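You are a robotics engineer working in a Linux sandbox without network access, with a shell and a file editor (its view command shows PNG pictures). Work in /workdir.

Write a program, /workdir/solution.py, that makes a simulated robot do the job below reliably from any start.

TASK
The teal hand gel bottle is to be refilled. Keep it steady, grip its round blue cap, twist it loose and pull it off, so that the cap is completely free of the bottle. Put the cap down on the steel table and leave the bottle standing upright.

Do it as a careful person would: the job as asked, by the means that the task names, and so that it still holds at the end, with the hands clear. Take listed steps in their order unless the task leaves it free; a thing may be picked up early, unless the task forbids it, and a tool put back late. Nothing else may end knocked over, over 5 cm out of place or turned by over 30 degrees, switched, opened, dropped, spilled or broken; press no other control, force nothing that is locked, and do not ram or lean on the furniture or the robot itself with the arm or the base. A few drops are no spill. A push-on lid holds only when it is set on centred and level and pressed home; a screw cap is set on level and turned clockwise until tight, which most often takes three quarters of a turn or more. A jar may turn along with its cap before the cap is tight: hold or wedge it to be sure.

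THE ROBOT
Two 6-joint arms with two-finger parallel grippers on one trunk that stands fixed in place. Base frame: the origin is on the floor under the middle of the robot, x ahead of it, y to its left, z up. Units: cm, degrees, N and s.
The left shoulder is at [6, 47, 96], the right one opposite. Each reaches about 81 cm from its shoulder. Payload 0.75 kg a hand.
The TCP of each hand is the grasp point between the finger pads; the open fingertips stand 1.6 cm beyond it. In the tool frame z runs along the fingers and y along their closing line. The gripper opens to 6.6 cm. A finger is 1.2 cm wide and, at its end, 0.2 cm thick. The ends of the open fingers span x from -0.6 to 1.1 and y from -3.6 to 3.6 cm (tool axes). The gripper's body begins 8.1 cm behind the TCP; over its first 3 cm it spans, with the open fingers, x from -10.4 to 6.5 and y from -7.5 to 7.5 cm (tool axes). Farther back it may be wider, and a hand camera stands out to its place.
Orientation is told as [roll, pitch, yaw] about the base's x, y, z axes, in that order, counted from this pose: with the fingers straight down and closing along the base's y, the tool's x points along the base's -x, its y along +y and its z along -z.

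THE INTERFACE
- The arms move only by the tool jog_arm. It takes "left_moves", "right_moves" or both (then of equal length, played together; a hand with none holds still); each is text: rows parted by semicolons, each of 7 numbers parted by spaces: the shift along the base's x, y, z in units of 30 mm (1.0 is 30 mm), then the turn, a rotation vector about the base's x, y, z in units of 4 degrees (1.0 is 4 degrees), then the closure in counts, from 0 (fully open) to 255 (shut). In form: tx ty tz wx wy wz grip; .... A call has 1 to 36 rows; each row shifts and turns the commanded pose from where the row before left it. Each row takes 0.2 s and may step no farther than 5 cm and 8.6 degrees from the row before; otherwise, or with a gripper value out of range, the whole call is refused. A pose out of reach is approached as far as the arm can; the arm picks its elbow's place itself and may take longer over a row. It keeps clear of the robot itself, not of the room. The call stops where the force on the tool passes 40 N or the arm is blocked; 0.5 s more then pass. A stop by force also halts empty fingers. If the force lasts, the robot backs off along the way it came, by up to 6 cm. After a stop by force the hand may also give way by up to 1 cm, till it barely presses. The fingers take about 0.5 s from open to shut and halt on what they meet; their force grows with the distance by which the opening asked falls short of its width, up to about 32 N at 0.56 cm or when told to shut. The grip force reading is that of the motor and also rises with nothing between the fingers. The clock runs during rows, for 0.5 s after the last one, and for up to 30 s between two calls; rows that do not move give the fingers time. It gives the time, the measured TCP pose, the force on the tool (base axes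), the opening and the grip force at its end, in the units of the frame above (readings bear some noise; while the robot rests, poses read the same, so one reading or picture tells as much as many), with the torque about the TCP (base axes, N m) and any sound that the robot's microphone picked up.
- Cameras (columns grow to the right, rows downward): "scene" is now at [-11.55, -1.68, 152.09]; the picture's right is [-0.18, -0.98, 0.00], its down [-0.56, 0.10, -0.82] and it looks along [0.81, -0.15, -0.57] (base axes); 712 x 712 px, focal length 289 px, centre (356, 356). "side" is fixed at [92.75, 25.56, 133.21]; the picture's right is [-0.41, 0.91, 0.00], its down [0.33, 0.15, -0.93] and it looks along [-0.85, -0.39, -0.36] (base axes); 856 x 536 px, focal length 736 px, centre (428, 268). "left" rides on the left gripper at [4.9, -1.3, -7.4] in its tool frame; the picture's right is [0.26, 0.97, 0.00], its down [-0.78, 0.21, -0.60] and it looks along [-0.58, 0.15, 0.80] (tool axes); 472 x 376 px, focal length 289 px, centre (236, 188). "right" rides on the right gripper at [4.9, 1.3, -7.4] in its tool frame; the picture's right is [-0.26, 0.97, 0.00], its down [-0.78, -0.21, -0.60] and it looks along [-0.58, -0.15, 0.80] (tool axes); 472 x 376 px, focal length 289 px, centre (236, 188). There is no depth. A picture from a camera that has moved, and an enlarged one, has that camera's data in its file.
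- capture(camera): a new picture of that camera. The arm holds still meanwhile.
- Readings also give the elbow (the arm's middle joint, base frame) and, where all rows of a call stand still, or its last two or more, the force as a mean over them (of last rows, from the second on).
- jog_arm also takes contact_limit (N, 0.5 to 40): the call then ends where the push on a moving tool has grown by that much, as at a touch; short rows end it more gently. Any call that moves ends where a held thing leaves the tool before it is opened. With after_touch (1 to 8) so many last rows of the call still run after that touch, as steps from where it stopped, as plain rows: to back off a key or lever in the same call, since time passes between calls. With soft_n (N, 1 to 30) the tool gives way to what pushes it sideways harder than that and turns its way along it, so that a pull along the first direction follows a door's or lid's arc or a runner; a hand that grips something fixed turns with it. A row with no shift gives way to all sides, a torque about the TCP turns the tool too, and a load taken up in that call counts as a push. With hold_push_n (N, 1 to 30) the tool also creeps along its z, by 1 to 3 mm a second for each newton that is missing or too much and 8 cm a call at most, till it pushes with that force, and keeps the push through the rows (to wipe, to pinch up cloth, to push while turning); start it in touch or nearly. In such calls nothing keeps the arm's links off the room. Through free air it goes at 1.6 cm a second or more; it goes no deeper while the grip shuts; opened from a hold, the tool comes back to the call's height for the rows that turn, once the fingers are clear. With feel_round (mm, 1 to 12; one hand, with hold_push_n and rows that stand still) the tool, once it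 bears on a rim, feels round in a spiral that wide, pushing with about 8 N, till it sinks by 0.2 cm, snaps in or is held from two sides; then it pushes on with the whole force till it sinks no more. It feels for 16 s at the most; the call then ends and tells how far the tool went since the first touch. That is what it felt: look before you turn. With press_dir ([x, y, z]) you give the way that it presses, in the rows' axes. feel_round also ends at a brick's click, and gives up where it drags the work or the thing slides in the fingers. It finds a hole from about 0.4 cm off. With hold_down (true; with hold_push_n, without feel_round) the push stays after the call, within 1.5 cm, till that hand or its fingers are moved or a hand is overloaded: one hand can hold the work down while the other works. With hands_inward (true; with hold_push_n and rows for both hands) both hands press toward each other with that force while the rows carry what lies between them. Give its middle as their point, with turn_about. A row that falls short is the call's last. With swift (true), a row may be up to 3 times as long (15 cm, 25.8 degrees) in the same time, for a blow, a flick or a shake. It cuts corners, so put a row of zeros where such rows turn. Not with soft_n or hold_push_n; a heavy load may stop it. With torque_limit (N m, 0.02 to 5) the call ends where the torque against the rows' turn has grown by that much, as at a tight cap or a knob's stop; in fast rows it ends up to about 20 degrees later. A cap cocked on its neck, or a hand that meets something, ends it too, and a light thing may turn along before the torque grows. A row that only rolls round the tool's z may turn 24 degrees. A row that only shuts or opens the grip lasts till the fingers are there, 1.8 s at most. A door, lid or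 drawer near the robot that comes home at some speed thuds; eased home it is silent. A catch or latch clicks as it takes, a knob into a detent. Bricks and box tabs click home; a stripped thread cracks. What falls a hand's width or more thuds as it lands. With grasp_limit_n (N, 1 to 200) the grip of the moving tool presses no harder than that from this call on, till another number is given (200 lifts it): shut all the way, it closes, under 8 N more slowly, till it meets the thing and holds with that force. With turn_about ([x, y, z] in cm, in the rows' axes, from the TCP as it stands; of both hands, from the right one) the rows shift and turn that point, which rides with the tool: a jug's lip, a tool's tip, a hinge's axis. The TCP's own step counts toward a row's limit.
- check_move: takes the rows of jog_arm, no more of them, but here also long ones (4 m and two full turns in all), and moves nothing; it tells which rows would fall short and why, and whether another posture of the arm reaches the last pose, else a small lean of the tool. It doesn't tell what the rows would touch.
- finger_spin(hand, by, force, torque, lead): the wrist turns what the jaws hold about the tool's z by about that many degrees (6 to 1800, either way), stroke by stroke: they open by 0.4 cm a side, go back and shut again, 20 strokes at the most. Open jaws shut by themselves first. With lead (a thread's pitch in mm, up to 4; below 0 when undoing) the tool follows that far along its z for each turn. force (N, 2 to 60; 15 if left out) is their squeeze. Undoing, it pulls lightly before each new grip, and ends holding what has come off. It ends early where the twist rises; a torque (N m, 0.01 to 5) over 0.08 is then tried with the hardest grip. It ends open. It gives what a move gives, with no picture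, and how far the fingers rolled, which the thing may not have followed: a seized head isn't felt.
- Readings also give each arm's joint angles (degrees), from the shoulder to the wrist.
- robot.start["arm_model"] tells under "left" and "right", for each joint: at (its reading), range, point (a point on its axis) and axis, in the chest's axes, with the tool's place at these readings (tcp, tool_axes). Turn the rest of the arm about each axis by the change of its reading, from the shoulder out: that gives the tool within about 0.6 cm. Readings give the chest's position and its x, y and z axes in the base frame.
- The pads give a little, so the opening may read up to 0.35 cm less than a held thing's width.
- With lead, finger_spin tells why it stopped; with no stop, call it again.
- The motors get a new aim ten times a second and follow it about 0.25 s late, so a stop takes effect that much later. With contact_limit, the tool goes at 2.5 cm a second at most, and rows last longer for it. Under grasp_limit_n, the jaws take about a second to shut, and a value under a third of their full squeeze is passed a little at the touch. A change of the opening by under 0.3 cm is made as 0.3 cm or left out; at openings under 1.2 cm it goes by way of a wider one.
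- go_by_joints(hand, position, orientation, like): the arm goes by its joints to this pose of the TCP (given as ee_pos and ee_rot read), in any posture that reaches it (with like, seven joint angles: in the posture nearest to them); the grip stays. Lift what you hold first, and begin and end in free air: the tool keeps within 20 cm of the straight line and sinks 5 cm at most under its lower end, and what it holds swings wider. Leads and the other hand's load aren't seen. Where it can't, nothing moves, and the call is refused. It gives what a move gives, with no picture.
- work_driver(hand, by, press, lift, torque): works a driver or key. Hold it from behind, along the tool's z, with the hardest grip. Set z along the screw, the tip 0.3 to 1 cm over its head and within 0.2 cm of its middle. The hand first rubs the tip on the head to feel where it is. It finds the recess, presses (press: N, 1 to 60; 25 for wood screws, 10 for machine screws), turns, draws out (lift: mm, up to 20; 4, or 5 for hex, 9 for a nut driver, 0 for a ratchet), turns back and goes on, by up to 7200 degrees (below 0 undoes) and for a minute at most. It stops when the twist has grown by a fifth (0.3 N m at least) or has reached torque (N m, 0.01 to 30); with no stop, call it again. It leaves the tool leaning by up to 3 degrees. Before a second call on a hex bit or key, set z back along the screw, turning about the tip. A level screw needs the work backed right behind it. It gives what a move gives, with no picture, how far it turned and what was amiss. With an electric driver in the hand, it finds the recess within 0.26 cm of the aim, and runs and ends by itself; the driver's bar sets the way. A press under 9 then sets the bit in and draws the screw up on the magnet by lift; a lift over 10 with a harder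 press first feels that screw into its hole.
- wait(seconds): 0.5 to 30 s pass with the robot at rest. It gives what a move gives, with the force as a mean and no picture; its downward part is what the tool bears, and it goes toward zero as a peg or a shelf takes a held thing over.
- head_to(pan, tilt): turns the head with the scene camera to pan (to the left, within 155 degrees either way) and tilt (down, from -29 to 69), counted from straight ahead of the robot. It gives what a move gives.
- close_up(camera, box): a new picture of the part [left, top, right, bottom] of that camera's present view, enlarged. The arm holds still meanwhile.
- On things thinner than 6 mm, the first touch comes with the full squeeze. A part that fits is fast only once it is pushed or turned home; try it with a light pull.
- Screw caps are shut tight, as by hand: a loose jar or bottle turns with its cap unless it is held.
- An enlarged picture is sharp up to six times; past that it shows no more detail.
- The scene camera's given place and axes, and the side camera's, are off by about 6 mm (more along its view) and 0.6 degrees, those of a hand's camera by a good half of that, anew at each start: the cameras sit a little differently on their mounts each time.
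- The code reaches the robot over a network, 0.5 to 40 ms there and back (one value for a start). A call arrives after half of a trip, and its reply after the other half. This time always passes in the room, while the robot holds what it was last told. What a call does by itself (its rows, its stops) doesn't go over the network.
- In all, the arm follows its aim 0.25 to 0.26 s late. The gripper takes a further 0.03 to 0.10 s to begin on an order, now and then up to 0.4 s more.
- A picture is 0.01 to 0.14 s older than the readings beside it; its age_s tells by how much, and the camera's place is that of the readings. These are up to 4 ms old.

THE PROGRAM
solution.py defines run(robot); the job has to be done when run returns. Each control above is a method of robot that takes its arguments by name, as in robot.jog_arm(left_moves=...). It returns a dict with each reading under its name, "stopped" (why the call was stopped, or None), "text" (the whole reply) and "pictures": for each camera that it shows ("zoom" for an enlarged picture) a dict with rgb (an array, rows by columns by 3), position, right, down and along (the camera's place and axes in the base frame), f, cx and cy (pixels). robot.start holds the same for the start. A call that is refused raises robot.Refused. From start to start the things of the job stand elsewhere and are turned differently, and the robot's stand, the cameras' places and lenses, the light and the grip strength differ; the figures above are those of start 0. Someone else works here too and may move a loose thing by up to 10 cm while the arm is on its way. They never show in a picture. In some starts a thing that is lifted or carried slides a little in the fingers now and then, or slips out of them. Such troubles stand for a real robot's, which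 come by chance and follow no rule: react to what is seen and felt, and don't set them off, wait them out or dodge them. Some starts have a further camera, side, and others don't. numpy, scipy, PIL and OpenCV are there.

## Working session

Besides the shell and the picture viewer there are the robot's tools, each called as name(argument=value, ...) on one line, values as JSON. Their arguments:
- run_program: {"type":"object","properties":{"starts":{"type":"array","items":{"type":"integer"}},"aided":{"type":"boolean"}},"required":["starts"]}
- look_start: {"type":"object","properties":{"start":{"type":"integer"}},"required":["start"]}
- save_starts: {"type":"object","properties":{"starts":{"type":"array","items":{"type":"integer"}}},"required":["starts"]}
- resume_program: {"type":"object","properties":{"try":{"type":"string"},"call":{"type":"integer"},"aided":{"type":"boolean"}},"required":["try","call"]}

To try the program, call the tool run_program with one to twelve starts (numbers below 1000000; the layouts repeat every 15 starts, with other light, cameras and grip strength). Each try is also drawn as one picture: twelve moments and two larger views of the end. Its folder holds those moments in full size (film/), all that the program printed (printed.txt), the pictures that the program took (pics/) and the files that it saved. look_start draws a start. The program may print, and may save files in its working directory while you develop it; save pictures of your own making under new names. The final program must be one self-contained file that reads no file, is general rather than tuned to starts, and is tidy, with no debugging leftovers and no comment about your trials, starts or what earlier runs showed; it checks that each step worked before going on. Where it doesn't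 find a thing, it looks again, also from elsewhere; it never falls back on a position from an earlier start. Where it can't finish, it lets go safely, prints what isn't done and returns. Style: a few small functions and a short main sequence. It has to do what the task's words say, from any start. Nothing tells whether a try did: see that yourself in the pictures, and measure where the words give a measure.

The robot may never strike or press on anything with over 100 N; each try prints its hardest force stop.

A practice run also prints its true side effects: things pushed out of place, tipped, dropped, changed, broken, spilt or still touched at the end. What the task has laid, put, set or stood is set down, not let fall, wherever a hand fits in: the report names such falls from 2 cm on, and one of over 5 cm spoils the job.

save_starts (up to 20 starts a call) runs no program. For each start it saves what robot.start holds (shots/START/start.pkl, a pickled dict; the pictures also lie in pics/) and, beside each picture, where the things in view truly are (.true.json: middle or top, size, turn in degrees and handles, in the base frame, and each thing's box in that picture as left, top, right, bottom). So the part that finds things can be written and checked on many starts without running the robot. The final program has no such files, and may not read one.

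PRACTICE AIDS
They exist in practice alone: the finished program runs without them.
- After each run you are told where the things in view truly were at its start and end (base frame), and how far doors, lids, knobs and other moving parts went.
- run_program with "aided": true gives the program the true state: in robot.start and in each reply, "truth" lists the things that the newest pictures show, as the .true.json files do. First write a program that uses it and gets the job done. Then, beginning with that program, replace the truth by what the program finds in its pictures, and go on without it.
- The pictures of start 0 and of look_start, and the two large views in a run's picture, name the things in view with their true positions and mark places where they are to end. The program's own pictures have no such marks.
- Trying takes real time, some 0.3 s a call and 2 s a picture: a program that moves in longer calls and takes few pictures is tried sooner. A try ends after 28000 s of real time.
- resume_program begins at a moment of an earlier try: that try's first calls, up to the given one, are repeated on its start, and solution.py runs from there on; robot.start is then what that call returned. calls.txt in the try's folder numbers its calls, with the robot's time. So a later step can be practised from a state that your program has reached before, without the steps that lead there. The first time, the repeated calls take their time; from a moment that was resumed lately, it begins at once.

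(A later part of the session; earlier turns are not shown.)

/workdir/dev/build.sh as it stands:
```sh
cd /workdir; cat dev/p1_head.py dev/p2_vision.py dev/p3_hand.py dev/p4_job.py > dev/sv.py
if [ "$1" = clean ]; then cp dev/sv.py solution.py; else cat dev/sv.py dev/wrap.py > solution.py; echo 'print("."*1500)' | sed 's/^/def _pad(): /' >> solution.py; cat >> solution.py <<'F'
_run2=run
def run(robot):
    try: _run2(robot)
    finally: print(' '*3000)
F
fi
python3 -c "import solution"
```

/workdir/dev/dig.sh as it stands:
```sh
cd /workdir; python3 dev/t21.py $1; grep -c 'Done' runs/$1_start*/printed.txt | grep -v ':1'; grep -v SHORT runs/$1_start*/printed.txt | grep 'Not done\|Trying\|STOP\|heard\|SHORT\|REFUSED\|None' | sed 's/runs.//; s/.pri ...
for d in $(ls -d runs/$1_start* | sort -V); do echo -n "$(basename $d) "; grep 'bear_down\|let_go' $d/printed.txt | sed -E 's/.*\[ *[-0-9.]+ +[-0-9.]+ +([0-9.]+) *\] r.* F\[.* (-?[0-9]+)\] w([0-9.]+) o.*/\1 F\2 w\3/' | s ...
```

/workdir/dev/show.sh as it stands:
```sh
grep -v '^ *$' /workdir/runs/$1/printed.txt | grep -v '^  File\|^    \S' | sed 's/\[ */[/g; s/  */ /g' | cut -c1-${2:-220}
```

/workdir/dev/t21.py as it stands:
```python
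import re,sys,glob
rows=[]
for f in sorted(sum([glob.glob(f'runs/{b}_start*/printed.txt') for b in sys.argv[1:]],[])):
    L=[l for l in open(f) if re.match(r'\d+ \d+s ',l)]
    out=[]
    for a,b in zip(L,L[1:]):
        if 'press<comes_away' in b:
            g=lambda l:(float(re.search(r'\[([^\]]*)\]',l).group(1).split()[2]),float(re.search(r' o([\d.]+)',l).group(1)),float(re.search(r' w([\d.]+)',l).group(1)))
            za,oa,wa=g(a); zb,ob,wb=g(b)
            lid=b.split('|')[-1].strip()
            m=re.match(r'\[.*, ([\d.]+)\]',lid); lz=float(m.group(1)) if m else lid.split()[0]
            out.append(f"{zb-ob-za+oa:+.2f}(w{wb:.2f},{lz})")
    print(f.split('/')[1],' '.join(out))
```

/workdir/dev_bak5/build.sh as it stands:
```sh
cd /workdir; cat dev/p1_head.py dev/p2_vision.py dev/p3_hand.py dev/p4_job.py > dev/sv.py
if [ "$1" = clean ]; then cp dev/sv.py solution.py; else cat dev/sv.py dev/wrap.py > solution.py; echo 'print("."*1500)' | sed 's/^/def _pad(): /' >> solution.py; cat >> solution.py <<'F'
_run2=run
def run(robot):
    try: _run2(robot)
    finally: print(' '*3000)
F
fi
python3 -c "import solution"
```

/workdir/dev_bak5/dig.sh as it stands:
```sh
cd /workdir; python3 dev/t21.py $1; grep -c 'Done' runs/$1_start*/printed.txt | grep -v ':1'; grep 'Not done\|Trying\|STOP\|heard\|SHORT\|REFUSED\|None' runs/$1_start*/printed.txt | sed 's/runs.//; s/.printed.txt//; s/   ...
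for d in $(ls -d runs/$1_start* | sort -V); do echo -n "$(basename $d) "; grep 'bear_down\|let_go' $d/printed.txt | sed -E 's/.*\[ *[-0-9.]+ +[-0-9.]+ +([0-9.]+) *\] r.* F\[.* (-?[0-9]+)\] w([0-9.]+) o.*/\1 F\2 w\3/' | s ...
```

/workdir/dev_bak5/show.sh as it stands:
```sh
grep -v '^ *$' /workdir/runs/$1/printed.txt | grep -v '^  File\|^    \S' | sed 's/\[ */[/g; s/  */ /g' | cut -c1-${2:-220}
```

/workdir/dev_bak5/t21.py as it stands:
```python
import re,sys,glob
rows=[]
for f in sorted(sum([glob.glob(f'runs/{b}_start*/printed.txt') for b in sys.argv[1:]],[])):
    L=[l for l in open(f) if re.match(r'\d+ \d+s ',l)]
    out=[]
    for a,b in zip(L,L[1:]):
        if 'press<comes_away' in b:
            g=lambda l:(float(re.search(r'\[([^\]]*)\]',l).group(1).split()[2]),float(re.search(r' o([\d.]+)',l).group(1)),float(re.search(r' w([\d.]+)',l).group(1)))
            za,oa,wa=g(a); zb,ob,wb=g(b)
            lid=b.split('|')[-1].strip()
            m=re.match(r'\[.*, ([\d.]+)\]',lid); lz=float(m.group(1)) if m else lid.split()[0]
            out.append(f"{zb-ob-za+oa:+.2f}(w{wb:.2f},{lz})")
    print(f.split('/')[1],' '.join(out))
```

run_program(starts=[9,10,12,13,15,16,17,18], aided=true)

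```text
start 9: the program ran to its end; ended at 142 s after 99 calls; force stops 0; side effects: none; picture: runs/034_start9/film.png
truly, at the start (base frame, cm): hand gel bottle middle [47.0, 4.4, 95.8], turned -143.0 degrees; lid middle [47.0, 4.4, 101.1], turned -143.0 degrees
truly, at the end (base frame, cm): hand gel bottle middle [46.0, 4.8, 95.8], turned -142.0 degrees; water bottle cap middle [43.8, 45.5, 90.7], turned -45.0 degrees

start 10: the program ran to its end; ended at 131 s after 102 calls; force stops 0; side effects: none; picture: runs/034_start10/film.png
truly, at the start (base frame, cm): hand gel bottle middle [48.3, -17.9, 95.8], turned 123.0 degrees; lid middle [48.3, -17.9, 101.1], turned 123.0 degrees; purple mug middle [31.2, -62.9, 94.6], turned -152.0 degrees
truly, at the end (base frame, cm): hand gel bottle middle [47.7, -18.0, 95.8], turned 123.0 degrees; purple mug middle [31.2, -62.9, 94.6], turned -152.0 degrees

start 12: the program ran to its end; ended at 172 s after 126 calls; force stops 0; side effects: none; picture: runs/034_start12/film.png
truly, at the start (base frame, cm): hand gel bottle middle [55.2, -12.6, 95.8], turned -55.0 degrees; lid middle [55.2, -12.6, 101.1], turned -55.0 degrees
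truly, at the end (base frame, cm): hand gel bottle middle [54.4, -12.9, 95.8], turned -58.0 degrees; water bottle cap middle [47.4, 42.0, 90.7], turned -45.0 degrees; lid middle [37.4, -13.3, 90.8], turned 117.0 degrees

start 13: the program ran to its end; ended at 137 s after 108 calls; force stops 0; side effects: none; picture: runs/034_start13/film.png
truly, at the start (base frame, cm): hand gel bottle middle [48.4, -16.9, 95.8], turned -135.0 degrees; water bottle cap middle [43.8, 45.6, 90.7], turned -45.0 degrees; lid middle [48.4, -16.9, 101.1], turned -135.0 degrees; purple mug middle [65.1, -35.4, 94.6], turned -107.0 degrees; water bottle middle [72.4, 58.9, 100.6], turned -53.0 degrees
truly, at the end (base frame, cm): hand gel bottle middle [47.7, -17.1, 95.8], turned -133.0 degrees; water bottle cap middle [43.8, 45.6, 90.7], turned -45.0 degrees

start 15: the program ran to its end; ended at 142 s after 102 calls; force stops 0; side effects: none; picture: runs/034_start15/film.png
truly, at the start (base frame, cm): hand gel bottle middle [50.4, -4.3, 95.8], turned -51.0 degrees; lid middle [50.4, -4.3, 101.1], turned -51.0 degrees; water bottle cap middle [43.8, 45.6, 90.7], turned -45.0 degrees
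truly, at the end (base frame, cm): hand gel bottle middle [49.9, -4.7, 95.8], turned -51.0 degrees; water bottle cap middle [43.8, 45.6, 90.7], turned -45.0 degrees; lid middle [44.7, -14.2, 90.8], turned 95.0 degrees

start 16: the program ran to its end; ended at 152 s after 108 calls; force stops 0; side effects: none; picture: runs/034_start16/film.png
truly, at the start (base frame, cm): hand gel bottle middle [48.5, -0.7, 95.8], turned 96.0 degrees; lid middle [48.5, -0.7, 101.1], turned 96.0 degrees; water bottle cap middle [47.4, 42.0, 90.7], turned -45.0 degrees
truly, at the end (base frame, cm): hand gel bottle middle [48.5, -0.5, 95.8], turned 96.0 degrees; water bottle cap middle [47.4, 42.0, 90.7], turned -45.0 degrees

start 17: the program ran to its end; ended at 134 s after 95 calls; force stops 0; side effects: none; picture: runs/034_start17/film.png
truly, at the start (base frame, cm): hand gel bottle middle [41.2, 5.4, 95.8], turned 165.0 degrees; lid middle [41.2, 5.4, 101.1], turned 165.0 degrees; water bottle cap middle [47.4, 42.0, 90.7], turned -45.0 degrees; purple mug middle [62.4, -25.4, 94.6], turned -107.0 degrees
truly, at the end (base frame, cm): hand gel bottle middle [41.0, 5.5, 95.8], turned 166.0 degrees; water bottle cap middle [47.4, 42.0, 90.7], turned -45.0 degrees; lid middle [38.5, 14.0, 90.8], turned 39.0 degrees

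start 18: the program ran to its end; ended at 210 s after 176 calls; force stops 0; side effects: none; picture: runs/034_start18/film.png
truly, at the start (base frame, cm): hand gel bottle middle [39.8, 9.0, 95.8], turned -107.0 degrees; lid middle [39.8, 9.0, 101.1], turned -107.0 degrees; water bottle cap middle [47.4, 42.0, 90.7], turned -45.0 degrees
truly, at the end (base frame, cm): hand gel bottle middle [39.5, 9.0, 95.8], turned -106.0 degrees; water bottle cap middle [47.4, 42.0, 90.7], turned -45.0 degrees; lid middle [34.9, 12.4, 91.5], turned -152.0 degrees
```

```bash
cd /workdir && bash dev/dig.sh 034 200 | awk '!s[$0]++' | head -60; grep 'Done' runs/034*/printed.txt; bash dev/show.sh 034_start18 190 | sed -n '/DROP/,$p' | head -30
```

```text
034_start10 +0.03(w2.78,101.2) +0.03(w2.81,101.3) +0.01(w2.78,101.4) -0.00(w2.78,101.4) +5.07(w2.81,108.2)
034_start12 +0.02(w2.79,101.2) +0.04(w2.79,101.3) +0.00(w2.82,101.3) +0.03(w2.79,101.4) +0.08(w2.79,101.5) +3.45(w2.79,104.9)
034_start13 +0.01(w2.77,101.2) +0.02(w2.81,101.3) +0.06(w2.81,101.4) +0.08(w2.81,101.4) +2.48(w2.81,104.0)
034_start15 +0.07(w2.75,101.3) +0.07(w2.77,101.4) +0.12(w2.75,101.4) +3.28(w2.73,104.7)
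034_start16 +0.10(w2.74,101.3) +0.09(w2.81,101.4) +0.12(w2.77,101.5) +2.71(w2.77,104.1)
034_start17 +0.04(w2.79,101.3) +0.03(w2.79,101.4) +3.23(w2.81,104.7)
034_start18 +0.02(w2.80,101.3) +0.04(w2.83,101.4) +4.44(w2.83,105.9)
034_start9 +0.00(w2.78,101.3) +0.00(w2.81,101.4) +4.01(w2.78,105.9)
runs/034_start10/printed.txt:0
runs/034_start13/printed.txt:0
runs/034_start18/printed.txt:0
034_start10:77 116s put_cap_down<work R [ 52.2 -13.43 109.65] r[36 40 -2] q[70 -3 54 1] F[-6 -5 -2] w0.00 o115.61 w6.61 F4 heard: thud
034_start10:Trying again: the cap slipped out of the fingers.
034_start10:Trying again: the cap fell where no hand can take it safely.
034_start10:Not done: the cap is not seen put down beside the upright bottle, as the cap fell where no hand can take it safely.
034_start12:95 135s put_cap_down<work R [ 49.89 -9.58 108.44] r[34 40 -2] q[70 -9 53 11] F[-14 -13 -8] w0.00 o115.65 w6.57 F5 [54.4, -12.9, 95.8] -58 0 | [37.4, -13.6, 90.8] 115 0 heard: thud
034_start12:Trying again: the cap slipped out of the fingers.
034_start13:80 119s put_cap_down<work R [ 52.77 -13.92 108.49] r[35 40 -2] q[71 -3 52 1] F[-2 -1 -2] w0.00 o115.71 w6.55 F2 [47.7, -17.1, 95.8] -133 0 | [53.3, -9.3, 91.5] -30 90 heard: thud
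034_start13:Trying again: the cap slipped out of the fingers.
034_start13:Trying again: the cap fell where no hand can take it safely.
034_start13:Not done: the cap is not seen put down beside the upright bottle, as the cap fell where no hand can take it safely.
034_start15:73 108s put_cap_down<work R [ 47.28 -11.14 108.45] r[44 39 -2] q[78 1 50 -4] F[12 10 2] w0.00 o115.60 w6.60 F8 heard: thud
034_start15:Trying again: the cap slipped out of the fingers.
034_start16:76 114s put_cap_down<work R [ 42.01 0.7 108.6 ] r[48 40 -2] q[63 -8 55 9] F[ -8 -10 -4] w0.00 o115.65 w6.59 F5 [48.5, -0.5, 95.8] 96 0 | [36.7, -7.2, 90.8] 31 0 heard: thud
034_start16:Trying again: the cap slipped out of the fingers.
034_start17:63 98s put_cap_down<work L [ 45.45 10.79 108.15] r[-49 40 -2] q[ 83 10 49 -13] F[-8 8 -3] w0.00 o115.45 w6.59 F-4 [41.0, 5.5, 95.8] 166 0 | [38.2, 13.9, 90.8] 39 0 heard: thud
034_start17:Trying again: the cap slipped out of the fingers.
034_start18:62 99s put_cap_down<work L [ 33.99 12.67 108.76] r[-48 39 -2] q[102 0 46 3] F[ 2 -3 2] w0.00 o115.42 w6.61 F-3 [39.5, 9.0, 95.8] -106 0 | [34.9, 12.4, 91.5] -152 90 heard: thud
034_start18:Trying again: the cap slipped out of the fingers.
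034_start18: fit cap None [0.49, 0.41, 0.3]
034_start18: fit cap None [0.53, 0.41, 0.29]
034_start18:Trying again: the cap is not where it was seen.
034_start18: fit cap None [0.42, 0.4, 0.37]
034_start18: fit cap None [0.45, 0.43, 0.45]
034_start18: fit cap None [0.43, 0.39, 0.42]
034_start18: fit cap None [0.43, 0.45, 0.41]
034_start18: fit cap None [0.4, 0.33, 0.36]
034_start18: fit cap None [0.34, 0.36, 0.36]
034_start18: fit cap None [0.36, 0.35, 0.33]
034_start18: fit cap None [0.4, 0.4, 0.4]
034_start18: fit cap None [0.52, 0.4, 0.3]
034_start18: fit cap None [0.37, 0.34, 0.34]
034_start18: fit cap None [0.35, 0.33, 0.37]
034_start18: fit cap None [0.46, 0.35, 0.35]
034_start18: fit cap None [0.41, 0.4, 0.3]
034_start18: fit cap None [0.42, 0.39, 0.29]
034_start18:Not done: the cap is not seen put down beside the upright bottle, as the cap is not where it was seen.
034_start9:66 102s put_cap_down<work L [ 50.77 0.48 108.78] r[-46 40 -2] q[39 2 64 0] F[-11 12 -4] w0.00 o115.70 w6.61 F5 [46.0, 4.8, 95.8] -142 0 | [60.7, -3.8, 90.8] 58 0 heard: thud
034_start9:Trying again: the cap slipped out of the fingers.
034_start9 98.65 F5 w5.63|98.56 F21 w5.57|98.6 F14 w5.54|107.64 F-3 w6.58|
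034_start10 99.08 F1 w5.77|99.13 F20 w5.60|99.08 F16 w5.60|108.27 F-6 w6.58|
034_start12 98.21 F5 w5.76|98.24 F20 w5.64|98.25 F17 w5.58|107.07 F1 w6.57|
034_start13 98.43 F6 w5.50|98.47 F20 w5.42|98.47 F17 w5.38|107.39 F-6 w6.59|
034_start15 98.94 F4 w5.79|98.93 F23 w5.67|98.92 F17 w5.71|108.64 F1 w6.57|
034_start16 98.7 F5 w5.40|98.72 F22 w5.22|98.67 F14 w5.25|107.38 F-9 w6.59|
034_start17 99.03 F4 w5.27|98.98 F22 w5.25|99. F16 w5.19|106.67 F-1 w6.57|
034_start18 98.89 F6 w5.77|98.85 F22 w5.71|98.86 F16 w5.71|108.12 F-2 w6.61|
runs/034_start12/printed.txt:Done: the cap lies on the table and the open bottle stands upright.
runs/034_start15/printed.txt:Done: the cap lies on the table and the open bottle stands upright.
runs/034_start16/printed.txt:Done: the cap lies on the table and the open bottle stands upright.
runs/034_start17/printed.txt:Done: the cap lies on the table and the open bottle stands upright.
runs/034_start9/printed.txt:Done: the cap lies on the table and the open bottle stands upright.
 DROP at [33.87 12.67 108.73]
62 99s put_cap_down<work L [33.99 12.67 108.76] r[-48 39 -2] q[102 0 46 3] F[2 -3 2] w0.00 o115.42 w6.61 F-3 [39.5, 9.0, 95.8] -106 0 | [34.9, 12.4, 91.5] -152 90 heard: thud
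 SPOT [48.5 20.5 91.75] d 50.0 room 15.9
63 102s move_to<put_cap_down L [48.14 20.7 108.16] r[-32 41 0] q[94 1 44 -1] F[-13 6 -4] w0.00 o115.47 w6.61 F-3 [39.5, 9.0, 95.8] -106 0 | [34.9, 12.4, 91.5] -152 90
Trying again: the cap slipped out of the fingers.
64 103s grip<let_go L [48.15 20.77 108.12] r[-32 41 0] q[94 1 44 -1] F[-2 2 -2] w6.61 o115.50 w6.61 F-2 [39.5, 9.0, 95.8] -106 0 | [34.9, 12.4, 91.5] -152 90
65 105s swing_to<withdraw L [27.86 46.96 115.61] r[0 1 0] q[94 0 110 0] F[9 -1 5] w6.61 o115.52 w6.61 F-1 [39.5, 9.0, 95.8] -106 0 | [34.9, 12.4, 91.5] -152 90
 fit body [38.98 8.47 103.2 ] 0.84
 fit body [38.7 8.29 103.16] 0.84
69 108s swing_to<reach_for L [27.69 20.83 110.41] r[-50 38 0] q[116 0 53 0] F[9 -8 7] w6.61 o115.55 w6.61 F-1 [39.5, 9.0, 95.8] -106 0 | [34.9, 12.4, 91.5] -152 90
70 110s move_to<close_in L [27.84 20.41 99.22] r[-51 40 0] q[135 0 28 0] F[0 -1 7] w6.61 o115.56 w6.61 F0 [39.5, 9.0, 95.8] -106 0 | [34.9, 12.4, 91.5] -152 90
 fit cap [34.13 13.28 92.84] [0.45, 0.42, 0.52]
72 112s move_to<close_in L [29.93 18.06 96.25] r[-51 39 0] q[133 1 22 -2] F[-8 9 -2] w6.61 o115.57 w6.61 F-0 [39.5, 9.0, 95.8] -106 0 | [34.9, 12.4, 91.5] -152 90
 fit cap [34.92 12.34 92.36] [0.48, 0.49, 0.49]
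74 113s move_to<close_in L [34.99 12.24 94.41] r[-51 39 0] q[119 2 20 -2] F[-9 9 0] w6.61 o115.58 w6.61 F-2 [39.5, 9.0, 95.8] -106 0 | [34.9, 12.4, 91.5] -152 90
 fit cap None [0.49, 0.41, 0.3]
 fit cap None [0.53, 0.41, 0.29]
Trying again: the cap is not where it was seen.
77 115s move_to<withdraw L [35.17 12.05 95.84] r[-51 37 0] q[116 2 25 -2] F[0 -1 -10] w6.61 o115.59 w6.61 F0 [39.5, 9.0, 95.8] -106 0 | [34.9, 12.4, 91.5] -152 90
78 116s move_to<withdraw L [35.04 12.21 97.38] r[-51 37 0] q[115 1 28 -2] F[0 -1 -9] w6.61 o115.60 w6.61 F0 [39.5, 9.0, 95.8] -106 0 | [34.9, 12.4, 91.5] -152 90
79 118s move_to<withdraw L [31.4 16.61 106.96] r[-51 38 0] q[113 1 45 -2] F[1 -2 -9] w6.61 o115.61 w6.61 F1 [39.5, 9.0, 95.8] -106 0 | [34.9, 12.4, 91.5] -152 90
80 119s withdraw<clear_hands L [31.55 16.58 112.17] r[-51 38 0] q[103 1 55 -2] F[1 -2 -8] w6.61 o115.65 w6.61 F0 [39.5, 9.0, 95.8] -106 0 | [34.9, 12.4, 91.5] -152 90
81 121s swing_to<withdraw L [27.74 46.89 115.22] r[0 2 0] q[95 0 110 0] F[2 -1 -8] w6.61 o115.66 w6.61 F-0 [39.5, 9.0, 95.8] -106 0 | [34.9, 12.4, 91.5] -152 90
 fit body [39.27 8.5 102.96] 0.83
 fit body [38.7 8.29 103.16] 0.83
85 124s swing_to<reach_for L [27.67 20.87 110.48] r[-50 38 0] q[116 0 53 0] F[8 -8 7] w6.61 o115.67 w6.61 F1 [39.5, 9.0, 95.8] -106 0 | [34.9, 12.4, 91.5] -152 90
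86 126s move_to<close_in L [27.87 20.64 99.22] r[-50 40 0] q[135 0 28 0] F[-1 -1 7] w6.61 o115.68 w6.61 F2 [39.5, 9.0, 95.8] -106 0 | [34.9, 12.4, 91.5] -152 90
 fit cap None [0.42, 0.4, 0.37]
 fit cap [34.9 12.39 92.44] [0.55, 0.52, 0.52]
89 127s move_to<close_in L [30.85 17.11 95.65] r[-50 39 0] q[131 0 20 0] F[-7 9 0] w6.61 o115.68 w6.61 F0 [39.5, 9.0, 95.8] -106 0 | [34.9, 12.4, 91.5] -152 90
```

```bash
cd /workdir && bash dev/build.sh clean && awk 'length>120{print FILENAME": "FNR": "length}' solution.py; wc -l solution.py; python3 -m pyflakes solution.py 2>&1 | head; python3 -m pycodestyle --max-line-length=120 solution.py 2>&1 | head; grep -n 'truth\|open(\|print(\|#' solution.py; cp solution.py dev/clean_v1.py; sed -n '/^def work/,$p' solution.py
```

```text
598 solution.py
python3.13: No module named pyflakes
python3.13: No module named pycodestyle
20:GENTLE, SNUG, FIRM = 14, 24, 200  # limits of the squeeze; too hard a one climbs up the bottle's shoulder
21:HAND_LENGTH = 20.0                # from the wrist to the TCP
22:PAD = np.array([0.35, 0.0, 0.1])  # the middle of the pads, in the tool frame
23:EASY_SPAN = 54.0                  # from shoulder to wrist; a straighter arm trips the force stop
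24:HANDS_APART = 82.0                # the least angle between the two hands, seen from above
25:TABLE_TILT = 40.0                 # at this tilt the hand's camera stays off the table
28:# Outlines as (radius, height) rings. The bottle and the cap are both placed by the middle of the cap's top.
32:# Outline of an open fingertip as its hand's camera sees it, in the tool frame.
45:# ---------------------------------------------------------------- seeing
152:        solid = ndimage.binary_opening(blob, iterations=int(np.sqrt(blob.sum()) / 12))  # without the neck's ring
229:# ---------------------------------------------------------------- moving
248:        self.readings = readings  # the latest reply, shared by both hands
310:                shift[2] *= 0.75  # short descents overshoot
380:# ---------------------------------------------------------------- looking and planning
454:# ---------------------------------------------------------------- the steps
571:    print(f"Not done: the cap is not seen put down beside the upright bottle, as {trouble}.")
579:        print(f"The hands are not clear: {error}.")
590:                print("Done: the cap lies on the table and the open bottle stands upright.")
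597:            print(f"Trying again: {trouble}.")
def work(hands, scene):
    """Do what is left of the job, from the state in which the scene was found."""
    turner, holder = sorted(hands, key=lambda hand: (not hand.has_cap, hand.distance(scene.bottle)))
    if scene.capped:
        cap = hold_bottle(holder, scene.bottle)
        scene = scene._replace(bottle=twist_off(turner, holder, cap))
        holder.withdraw()
    if turner.has_cap:
        put_cap_down(turner, scene)
    else:
        replace_fallen_cap(hands, scene)


def give_up(robot, hands, scene, trouble):
    """Set down the cap if it is still held, clear the hands and tell what is not done."""
    print(f"Not done: the cap is not seen put down beside the upright bottle, as {trouble}.")
    try:
        clear_hands(hands)
        for hand in hands:
            if hand.has_cap:
                put_cap_down(hand, scene)
                hand.withdraw()
    except (Retry, robot.Refused) as error:
        print(f"The hands are not clear: {error}.")


def run(robot):
    readings = dict(robot.start)
    hands = [Hand(robot, side, readings) for side in SHOULDER]
    scene, placed, trouble = None, False, "the cap is still on the bottle"
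    for _ in range(ATTEMPTS):
        try:
            scene = survey(robot, hands)
            if placed and not scene.capped:
                print("Done: the cap lies on the table and the open bottle stands upright.")
                return
            placed = False
            work(hands, scene)
            placed = True
        except (Retry, robot.Refused) as error:
            trouble = error
            print(f"Trying again: {trouble}.")
    give_up(robot, hands, scene, trouble)
```

run_program(starts=[105,106,107,108,109,110,111,112,113,114,115,116])

```text
start 105: the program ran to its end; ended at 128 s after 81 calls; force stops 0; side effects: none; picture: runs/035_start105/film.png
truly, at the start (base frame, cm): hand gel bottle middle [50.4, -4.3, 95.8], turned -51.0 degrees; lid middle [50.4, -4.3, 101.1], turned -51.0 degrees; purple mug middle [65.1, -28.1, 94.6], turned -107.0 degrees; water bottle cap middle [43.8, 45.5, 90.7], turned -45.0 degrees
truly, at the end (base frame, cm): hand gel bottle middle [49.8, -4.8, 95.8], turned -52.0 degrees; water bottle cap middle [43.8, 45.5, 90.7], turned -45.0 degrees
Done: the cap lies on the table and the open bottle stands upright.

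start 106: the program ran to its end; ended at 132 s after 84 calls; force stops 0; side effects: none; picture: runs/035_start106/film.png
truly, at the start (base frame, cm): hand gel bottle middle [48.5, -0.7, 95.8], turned 96.0 degrees; lid middle [48.5, -0.7, 101.1], turned 96.0 degrees; water bottle cap middle [47.4, 42.0, 90.7], turned -45.0 degrees
truly, at the end (base frame, cm): hand gel bottle middle [48.3, -0.7, 95.8], turned 97.0 degrees; water bottle cap middle [47.4, 42.0, 90.7], turned -45.0 degrees
Done: the cap lies on the table and the open bottle stands upright.

start 107: the program ran to its end; ended at 120 s after 76 calls; force stops 0; side effects: none; picture: runs/035_start107/film.png
truly, at the start (base frame, cm): hand gel bottle middle [41.2, 5.4, 95.8], turned 165.0 degrees; lid middle [41.2, 5.4, 101.1], turned 165.0 degrees; water bottle cap middle [47.4, 42.0, 90.7], turned -45.0 degrees; purple mug middle [62.4, -25.4, 94.6], turned -107.0 degrees
truly, at the end (base frame, cm): hand gel bottle middle [40.9, 5.5, 95.8], turned 166.0 degrees; water bottle cap middle [47.4, 42.0, 90.7], turned -45.0 degrees; lid middle [46.2, 16.2, 90.8], turned 44.0 degrees
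Done: the cap lies on the table and the open bottle stands upright.

start 108: the program ran to its end; ended at 114 s after 70 calls; force stops 0; side effects: none; picture: runs/035_start108/film.png
truly, at the start (base frame, cm): hand gel bottle middle [39.8, 9.0, 95.8], turned -107.0 degrees; lid middle [39.8, 9.0, 101.1], turned -107.0 degrees; water bottle cap middle [47.4, 42.0, 90.7], turned -45.0 degrees; purple mug middle [64.4, -27.4, 94.6], turned -107.0 degrees
truly, at the end (base frame, cm): hand gel bottle middle [39.7, 9.0, 95.8], turned -107.0 degrees; water bottle cap middle [47.4, 42.0, 90.7], turned -45.0 degrees; lid middle [49.0, 20.4, 90.8], turned 162.0 degrees
Done: the cap lies on the table and the open bottle stands upright.

start 109: the program ran to its end; ended at 129 s after 86 calls; force stops 0; side effects: none; picture: runs/035_start109/film.png
truly, at the start (base frame, cm): hand gel bottle middle [32.3, 3.3, 95.8], turned 58.0 degrees; lid middle [32.3, 3.3, 101.1], turned 58.0 degrees; purple mug middle [54.8, -17.8, 94.6], turned -107.0 degrees; water bottle cap middle [43.8, 45.5, 90.7], turned -45.0 degrees
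truly, at the end (base frame, cm): hand gel bottle middle [31.8, 3.6, 95.8], turned 59.0 degrees; water bottle cap middle [43.8, 45.5, 90.7], turned -45.0 degrees; lid middle [42.9, 13.6, 90.8], turned -25.0 degrees
Done: the cap lies on the table and the open bottle stands upright.

start 110: the program ran to its end; ended at 121 s after 79 calls; force stops 0; side effects: none; picture: runs/035_start110/film.png
truly, at the start (base frame, cm): hand gel bottle middle [52.0, 2.2, 95.8], turned -26.0 degrees; lid middle [52.0, 2.2, 101.1], turned -26.0 degrees; water bottle cap middle [54.4, 42.0, 90.7], turned -45.0 degrees
truly, at the end (base frame, cm): hand gel bottle middle [51.6, 2.6, 95.8], turned -26.0 degrees; water bottle cap middle [54.4, 42.0, 90.7], turned -45.0 degrees
Done: the cap lies on the table and the open bottle stands upright.

start 111: the program ran to its end; ended at 112 s after 71 calls; force stops 0; side effects: none; picture: runs/035_start111/film.png
truly, at the start (base frame, cm): hand gel bottle middle [40.8, 10.8, 95.8], turned 171.0 degrees; lid middle [40.8, 10.8, 101.1], turned 171.0 degrees; water bottle cap middle [47.4, 42.0, 90.7], turned -45.0 degrees; purple mug middle [58.6, -21.7, 94.6], turned -107.0 degrees
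truly, at the end (base frame, cm): hand gel bottle middle [40.1, 10.9, 95.8], turned 173.0 degrees; water bottle cap middle [47.4, 42.0, 90.7], turned -45.0 degrees; lid middle [49.6, 22.1, 90.8], turned 85.0 degrees
Done: the cap lies on the table and the open bottle stands upright.

start 112: the program ran to its end; ended at 129 s after 80 calls; force stops 0; side effects: none; picture: runs/035_start112/film.png
truly, at the start (base frame, cm): hand gel bottle middle [46.1, 11.5, 95.8], turned 48.0 degrees; lid middle [46.1, 11.5, 101.1], turned 47.0 degrees; water bottle cap middle [47.4, 42.0, 90.7], turned -45.0 degrees
truly, at the end (base frame, cm): hand gel bottle middle [45.3, 11.9, 95.8], turned 51.0 degrees; water bottle cap middle [47.4, 42.0, 90.7], turned -45.0 degrees; lid middle [50.7, 24.8, 90.8], turned -17.0 degrees
Done: the cap lies on the table and the open bottle stands upright.

start 113: the program ran to its end; ended at 145 s after 97 calls; force stops 0; side effects: none; picture: runs/035_start113/film.png
truly, at the start (base frame, cm): hand gel bottle middle [51.5, 0.9, 95.8], turned 110.0 degrees; lid middle [51.5, 0.9, 101.1], turned 110.0 degrees; water bottle cap middle [50.9, 38.5, 90.7], turned -45.0 degrees
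truly, at the end (base frame, cm): hand gel bottle middle [50.9, 1.3, 95.8], turned 110.0 degrees; water bottle cap middle [50.9, 38.5, 90.7], turned -45.0 degrees
Done: the cap lies on the table and the open bottle stands upright.

start 114: the program ran to its end; ended at 116 s after 74 calls; force stops 0; side effects: none; picture: runs/035_start114/film.png
truly, at the start (base frame, cm): hand gel bottle middle [47.0, 4.4, 95.8], turned -143.0 degrees; lid middle [47.0, 4.4, 101.1], turned -143.0 degrees; water bottle cap middle [43.8, 45.5, 90.7], turned -45.0 degrees
truly, at the end (base frame, cm): hand gel bottle middle [46.3, 4.5, 95.8], turned -141.0 degrees; water bottle cap middle [43.8, 45.5, 90.7], turned -45.0 degrees
Done: the cap lies on the table and the open bottle stands upright.

start 115: the program ran to its end; ended at 131 s after 88 calls; force stops 0; side effects: none; picture: runs/035_start115/film.png
truly, at the start (base frame, cm): hand gel bottle middle [48.3, -17.9, 95.8], turned 123.0 degrees; lid middle [48.3, -17.9, 101.1], turned 123.0 degrees; purple mug middle [31.1, -62.9, 94.6], turned -152.0 degrees
truly, at the end (base frame, cm): hand gel bottle middle [47.8, -18.0, 95.8], turned 122.0 degrees; purple mug middle [31.1, -62.9, 94.6], turned -152.0 degrees
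Done: the cap lies on the table and the open bottle stands upright.

start 116: the program ran to its end; ended at 137 s after 92 calls; force stops 0; side effects: none; picture: runs/035_start116/film.png
truly, at the start (base frame, cm): hand gel bottle middle [51.0, 1.8, 95.8], turned -75.0 degrees; lid middle [51.0, 1.8, 101.1], turned -75.0 degrees; water bottle cap middle [47.4, 42.0, 90.7], turned -45.0 degrees
truly, at the end (base frame, cm): hand gel bottle middle [50.0, 2.4, 95.8], turned -77.0 degrees; water bottle cap middle [47.4, 42.0, 90.7], turned -45.0 degrees
Done: the cap lies on the table and the open bottle stands upright.
```

```bash
cd /workdir && ls runs/035_start105 runs/035_start105/film; ls runs/035_start105/pics | tail -6; tail -5 runs/035_start105/calls.txt | cut -c1-200; grep -il 'thud\|heard' runs/035*/calls.txt runs/035*/printed.txt
cat > dev/ends.py <<'E'
import sys,glob,re
from PIL import Image, ImageDraw
import numpy as np, json
ds=sorted(glob.glob(f'/workdir/runs/{sys.argv[1]}_start*'),key=lambda d:int(d.split('start')[-1]))
W=380
im=Image.new('RGB',(4*W,((len(ds)+3)//4)*W))
for i,d in enumerate(ds):
    z=sorted(glob.glob(d+'/pics/*zoom*.png'))[-1]
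    s=sorted(glob.glob(d+'/pics/*scene*.png'))[-1]
    a=Image.open(s).convert('RGB'); r=np.asarray(a).astype(float)
    m=(np.minimum(r[...,1],r[...,2])-r[...,0]>0.25*r[...,1]+10)&(abs(r[...,1]-r[...,2])<0.25*r[...,2])
    from scipy import ndimage
    l,n=ndimage.label(ndimage.binary_opening(m,iterations=2)); k=np.bincount(l.ravel())[1:].argmax()+1
    y,x=ndimage.center_of_mass(l==k)
    c=a.crop((int(x-110),int(y-100),int(x+110),int(y+120))).resize((W,W),Image.LANCZOS)
    ImageDraw.Draw(c).text((4,4),d.split('/')[-1],fill=(255,255,0))
    im.paste(c,(i%4*W,i//4*W))
im.save('/tmp/ends.png')
E
python3 dev/ends.py 035
```

```text
runs/035_start105:
calls.txt
film
film.png
pics
printed.txt
solution.py

runs/035_start105/film:
00_0s.png
01_5s.png
02_17s.png
03_28s.png
04_39s.png
05_49s.png
06_66s.png
07_81s.png
08_96s.png
09_110s.png
10_126s.png
11_128s.png
066_right.json
066_right.png
100_scene.json
100_scene.png
101_zoom.json
101_zoom.png
77 125.5 s jog_arm
78 127.4 s go_by_joints
79 128.4 s head_to
80 128.4 s capture
81 128.4 s close_up
```

View /tmp/ends.png

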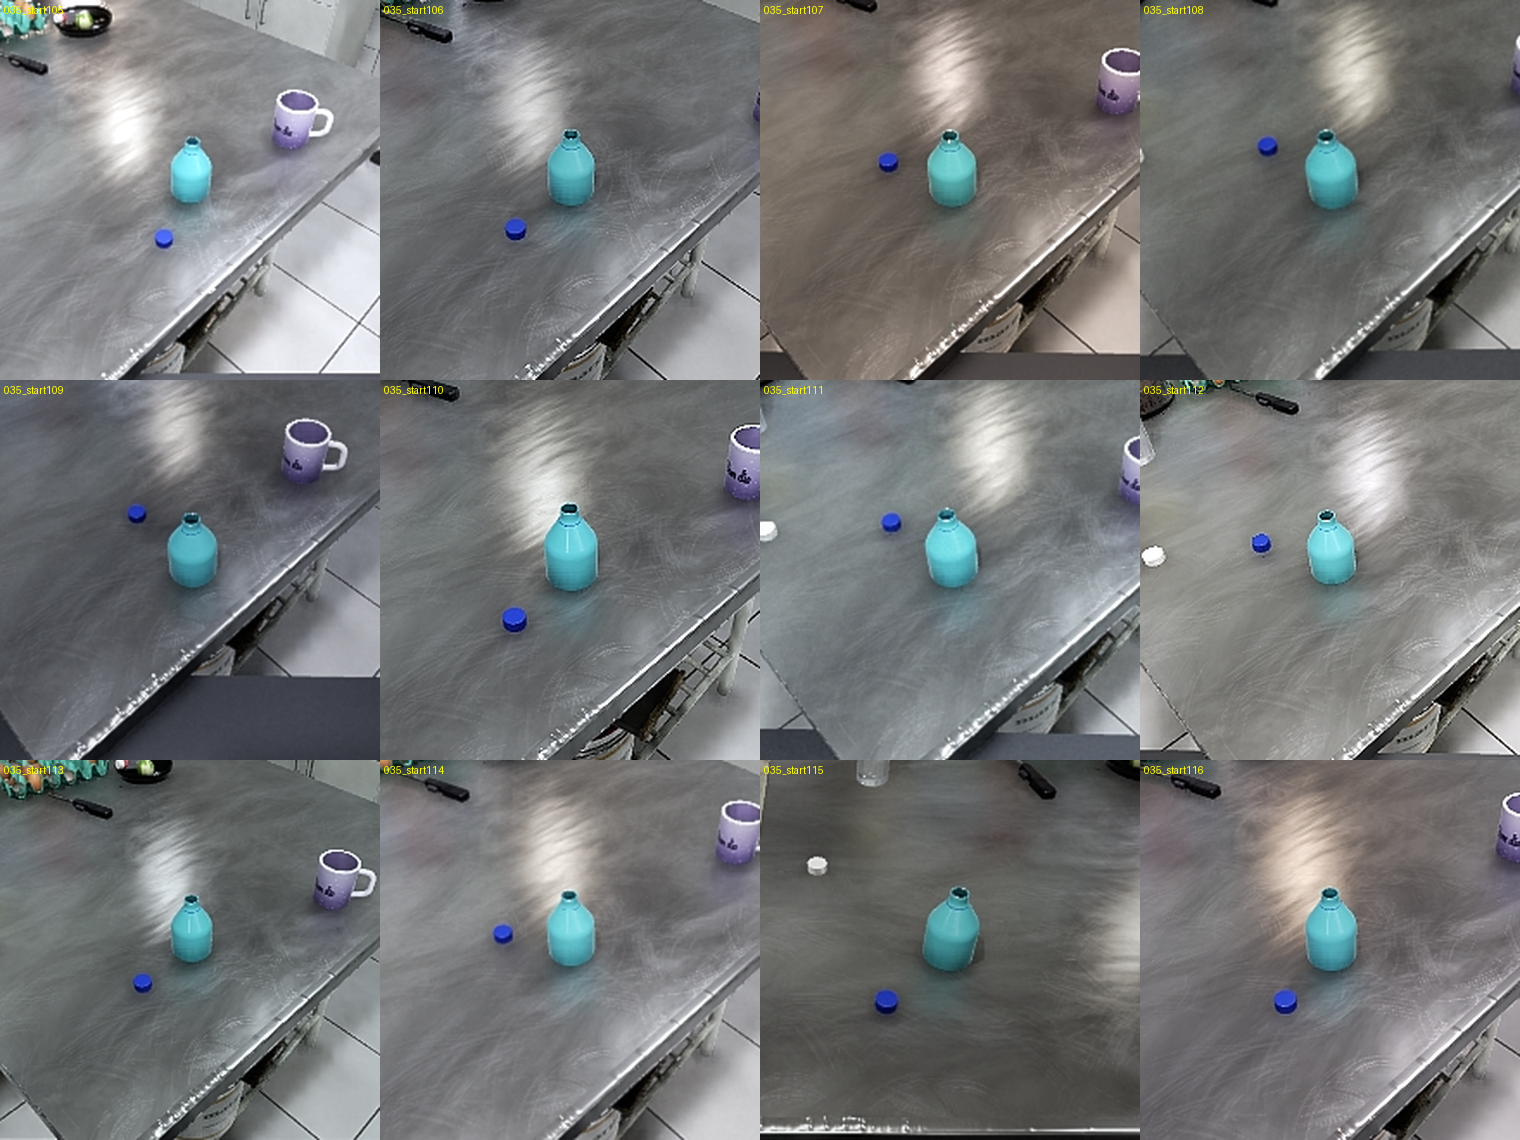

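run_program(starts=[117,118,119,1012,2023,30014,45678,123457,250001,500005,777777,999983])

```text
start 117: the program ran to its end; ended at 143 s after 96 calls; force stops 0; side effects: none; picture: runs/036_start117/film.png
truly, at the start (base frame, cm): hand gel bottle middle [55.2, -12.6, 95.8], turned -55.0 degrees; water bottle cap middle [47.4, 42.0, 90.7], turned -45.0 degrees; lid middle [55.2, -12.6, 101.1], turned -55.0 degrees; water bottle middle [75.9, 55.3, 100.6], turned -53.0 degrees
truly, at the end (base frame, cm): hand gel bottle middle [54.3, -13.1, 95.8], turned -60.0 degrees; water bottle cap middle [47.4, 42.0, 90.7], turned -45.0 degrees
Done: the cap lies on the table and the open bottle stands upright.

start 118: the program ran to its end; ended at 133 s after 87 calls; force stops 0; side effects: none; picture: runs/036_start118/film.png
truly, at the start (base frame, cm): hand gel bottle middle [48.4, -16.9, 95.8], turned -135.0 degrees; water bottle cap middle [43.8, 45.5, 90.7], turned -45.0 degrees; lid middle [48.4, -16.9, 101.1], turned -135.0 degrees; water bottle middle [72.4, 58.8, 100.6], turned -53.0 degrees; purple mug middle [65.1, -35.4, 94.6], turned -107.0 degrees
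truly, at the end (base frame, cm): hand gel bottle middle [48.0, -16.8, 95.8], turned -132.0 degrees; water bottle cap middle [43.8, 45.5, 90.7], turned -45.0 degrees
Done: the cap lies on the table and the open bottle stands upright.

start 119: the program ran to its end; ended at 153 s after 105 calls; force stops 0; side effects: none; picture: runs/036_start119/film.png
truly, at the start (base frame, cm): hand gel bottle middle [52.4, 1.2, 95.8], turned 160.0 degrees; lid middle [52.4, 1.2, 101.1], turned 160.0 degrees; water bottle cap middle [47.4, 42.0, 90.7], turned -45.0 degrees; purple mug middle [64.2, -27.2, 94.6], turned -107.0 degrees
truly, at the end (base frame, cm): hand gel bottle middle [52.1, 1.3, 95.8], turned 164.0 degrees; water bottle cap middle [47.4, 42.0, 90.7], turned -45.0 degrees
Done: the cap lies on the table and the open bottle stands upright.

start 1012: the program ran to its end; ended at 127 s after 84 calls; force stops 0; side effects: none; picture: runs/036_start1012/film.png
truly, at the start (base frame, cm): hand gel bottle middle [46.1, 11.5, 95.8], turned 48.0 degrees; lid middle [46.1, 11.5, 101.1], turned 47.0 degrees; water bottle cap middle [47.4, 42.0, 90.7], turned -45.0 degrees
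truly, at the end (base frame, cm): hand gel bottle middle [45.7, 11.5, 95.8], turned 46.0 degrees; water bottle cap middle [47.4, 42.0, 90.7], turned -45.0 degrees; lid middle [51.7, 25.3, 90.8], turned -28.0 degrees
Done: the cap lies on the table and the open bottle stands upright.

start 2023: the program ran to its end; ended at 134 s after 88 calls; force stops 0; side effects: none; picture: runs/036_start2023/film.png
truly, at the start (base frame, cm): hand gel bottle middle [48.4, -16.9, 95.8], turned -135.0 degrees; lid middle [48.4, -16.9, 101.1], turned -135.0 degrees; water bottle cap middle [43.8, 45.5, 90.7], turned -45.0 degrees; purple mug middle [65.1, -35.4, 94.6], turned -107.0 degrees; water bottle middle [72.4, 58.8, 100.6], turned -53.0 degrees
truly, at the end (base frame, cm): hand gel bottle middle [48.2, -17.2, 95.8], turned -131.0 degrees; water bottle cap middle [43.8, 45.5, 90.7], turned -45.0 degrees
Done: the cap lies on the table and the open bottle stands upright.

start 30014: the program ran to its end; ended at 151 s after 103 calls; force stops 0; side effects: none; picture: runs/036_start30014/film.png
truly, at the start (base frame, cm): hand gel bottle middle [52.4, 1.2, 95.8], turned 160.0 degrees; lid middle [52.4, 1.2, 101.1], turned 160.0 degrees; water bottle cap middle [47.4, 42.0, 90.7], turned -45.0 degrees; purple mug middle [64.2, -27.2, 94.6], turned -107.0 degrees
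truly, at the end (base frame, cm): hand gel bottle middle [52.0, 1.4, 95.8], turned 163.0 degrees; water bottle cap middle [47.4, 42.0, 90.7], turned -45.0 degrees
Done: the cap lies on the table and the open bottle stands upright.

start 45678: the program ran to its end; ended at 118 s after 72 calls; force stops 0; side effects: none; picture: runs/036_start45678/film.png
truly, at the start (base frame, cm): hand gel bottle middle [39.8, 9.0, 95.8], turned -107.0 degrees; lid middle [39.8, 9.0, 101.1], turned -107.0 degrees; water bottle cap middle [47.4, 42.0, 90.7], turned -45.0 degrees; purple mug middle [64.4, -27.4, 94.6], turned -107.0 degrees
truly, at the end (base frame, cm): hand gel bottle middle [39.8, 8.9, 95.8], turned -107.0 degrees; water bottle cap middle [47.4, 42.0, 90.7], turned -45.0 degrees; lid middle [49.1, 20.4, 90.8], turned 173.0 degrees
Done: the cap lies on the table and the open bottle stands upright.

start 123457: the program ran to its end; ended at 133 s after 83 calls; force stops 0; side effects: none; picture: runs/036_start123457/film.png
truly, at the start (base frame, cm): hand gel bottle middle [46.1, 11.5, 95.8], turned 48.0 degrees; lid middle [46.1, 11.5, 101.1], turned 47.0 degrees; water bottle cap middle [47.4, 42.0, 90.7], turned -45.0 degrees
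truly, at the end (base frame, cm): hand gel bottle middle [45.3, 12.0, 95.8], turned 50.0 degrees; water bottle cap middle [47.4, 42.0, 90.7], turned -45.0 degrees; lid middle [50.9, 24.7, 90.8], turned -20.0 degrees
Done: the cap lies on the table and the open bottle stands upright.

start 250001: the program ran to its end; ended at 127 s after 83 calls; force stops 0; side effects: none; picture: runs/036_start250001/film.png
truly, at the start (base frame, cm): hand gel bottle middle [51.0, 1.8, 95.8], turned -75.0 degrees; lid middle [51.0, 1.8, 101.1], turned -75.0 degrees; water bottle cap middle [47.4, 42.0, 90.7], turned -45.0 degrees
truly, at the end (base frame, cm): hand gel bottle middle [49.9, 2.4, 95.8], turned -73.0 degrees; water bottle cap middle [47.4, 42.0, 90.7], turned -45.0 degrees
Done: the cap lies on the table and the open bottle stands upright.

start 500005: the program ran to its end; ended at 133 s after 89 calls; force stops 0; side effects: none; picture: runs/036_start500005/film.png
truly, at the start (base frame, cm): hand gel bottle middle [48.3, -17.9, 95.8], turned 123.0 degrees; lid middle [48.3, -17.9, 101.1], turned 123.0 degrees; purple mug middle [31.2, -62.9, 94.6], turned -152.0 degrees
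truly, at the end (base frame, cm): hand gel bottle middle [47.8, -18.1, 95.8], turned 122.0 degrees; purple mug middle [31.2, -62.9, 94.6], turned -152.0 degrees
Done: the cap lies on the table and the open bottle stands upright.

start 777777: the program ran to its end; ended at 151 s after 104 calls; force stops 0; side effects: none; picture: runs/036_start777777/film.png
truly, at the start (base frame, cm): hand gel bottle middle [55.2, -12.6, 95.8], turned -55.0 degrees; lid middle [55.2, -12.6, 101.1], turned -55.0 degrees
truly, at the end (base frame, cm): hand gel bottle middle [54.3, -13.1, 95.8], turned -57.0 degrees; water bottle cap middle [47.4, 42.0, 90.7], turned -45.0 degrees
Done: the cap lies on the table and the open bottle stands upright.

start 999983: the program ran to its end; ended at 126 s after 83 calls; force stops 0; side effects: none; picture: runs/036_start999983/film.png
truly, at the start (base frame, cm): hand gel bottle middle [51.5, 0.9, 95.8], turned 110.0 degrees; lid middle [51.5, 0.9, 101.1], turned 110.0 degrees; water bottle cap middle [50.9, 38.5, 90.7], turned -45.0 degrees
truly, at the end (base frame, cm): hand gel bottle middle [50.8, 1.4, 95.8], turned 110.0 degrees; water bottle cap middle [50.9, 38.5, 90.7], turned -45.0 degrees
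Done: the cap lies on the table and the open bottle stands upright.
```

```bash
cd /workdir && cmp solution.py dev/clean_v1.py && cmp solution.py runs/036_start117/solution.py && echo same; ls runs | tail -3; cat runs/035*/printed.txt runs/036*/printed.txt | sort | uniq -c; python3 dev/ends.py 036
```

```text
same
036_start500005
036_start777777
036_start999983
     24 Done: the cap lies on the table and the open bottle stands upright.
```

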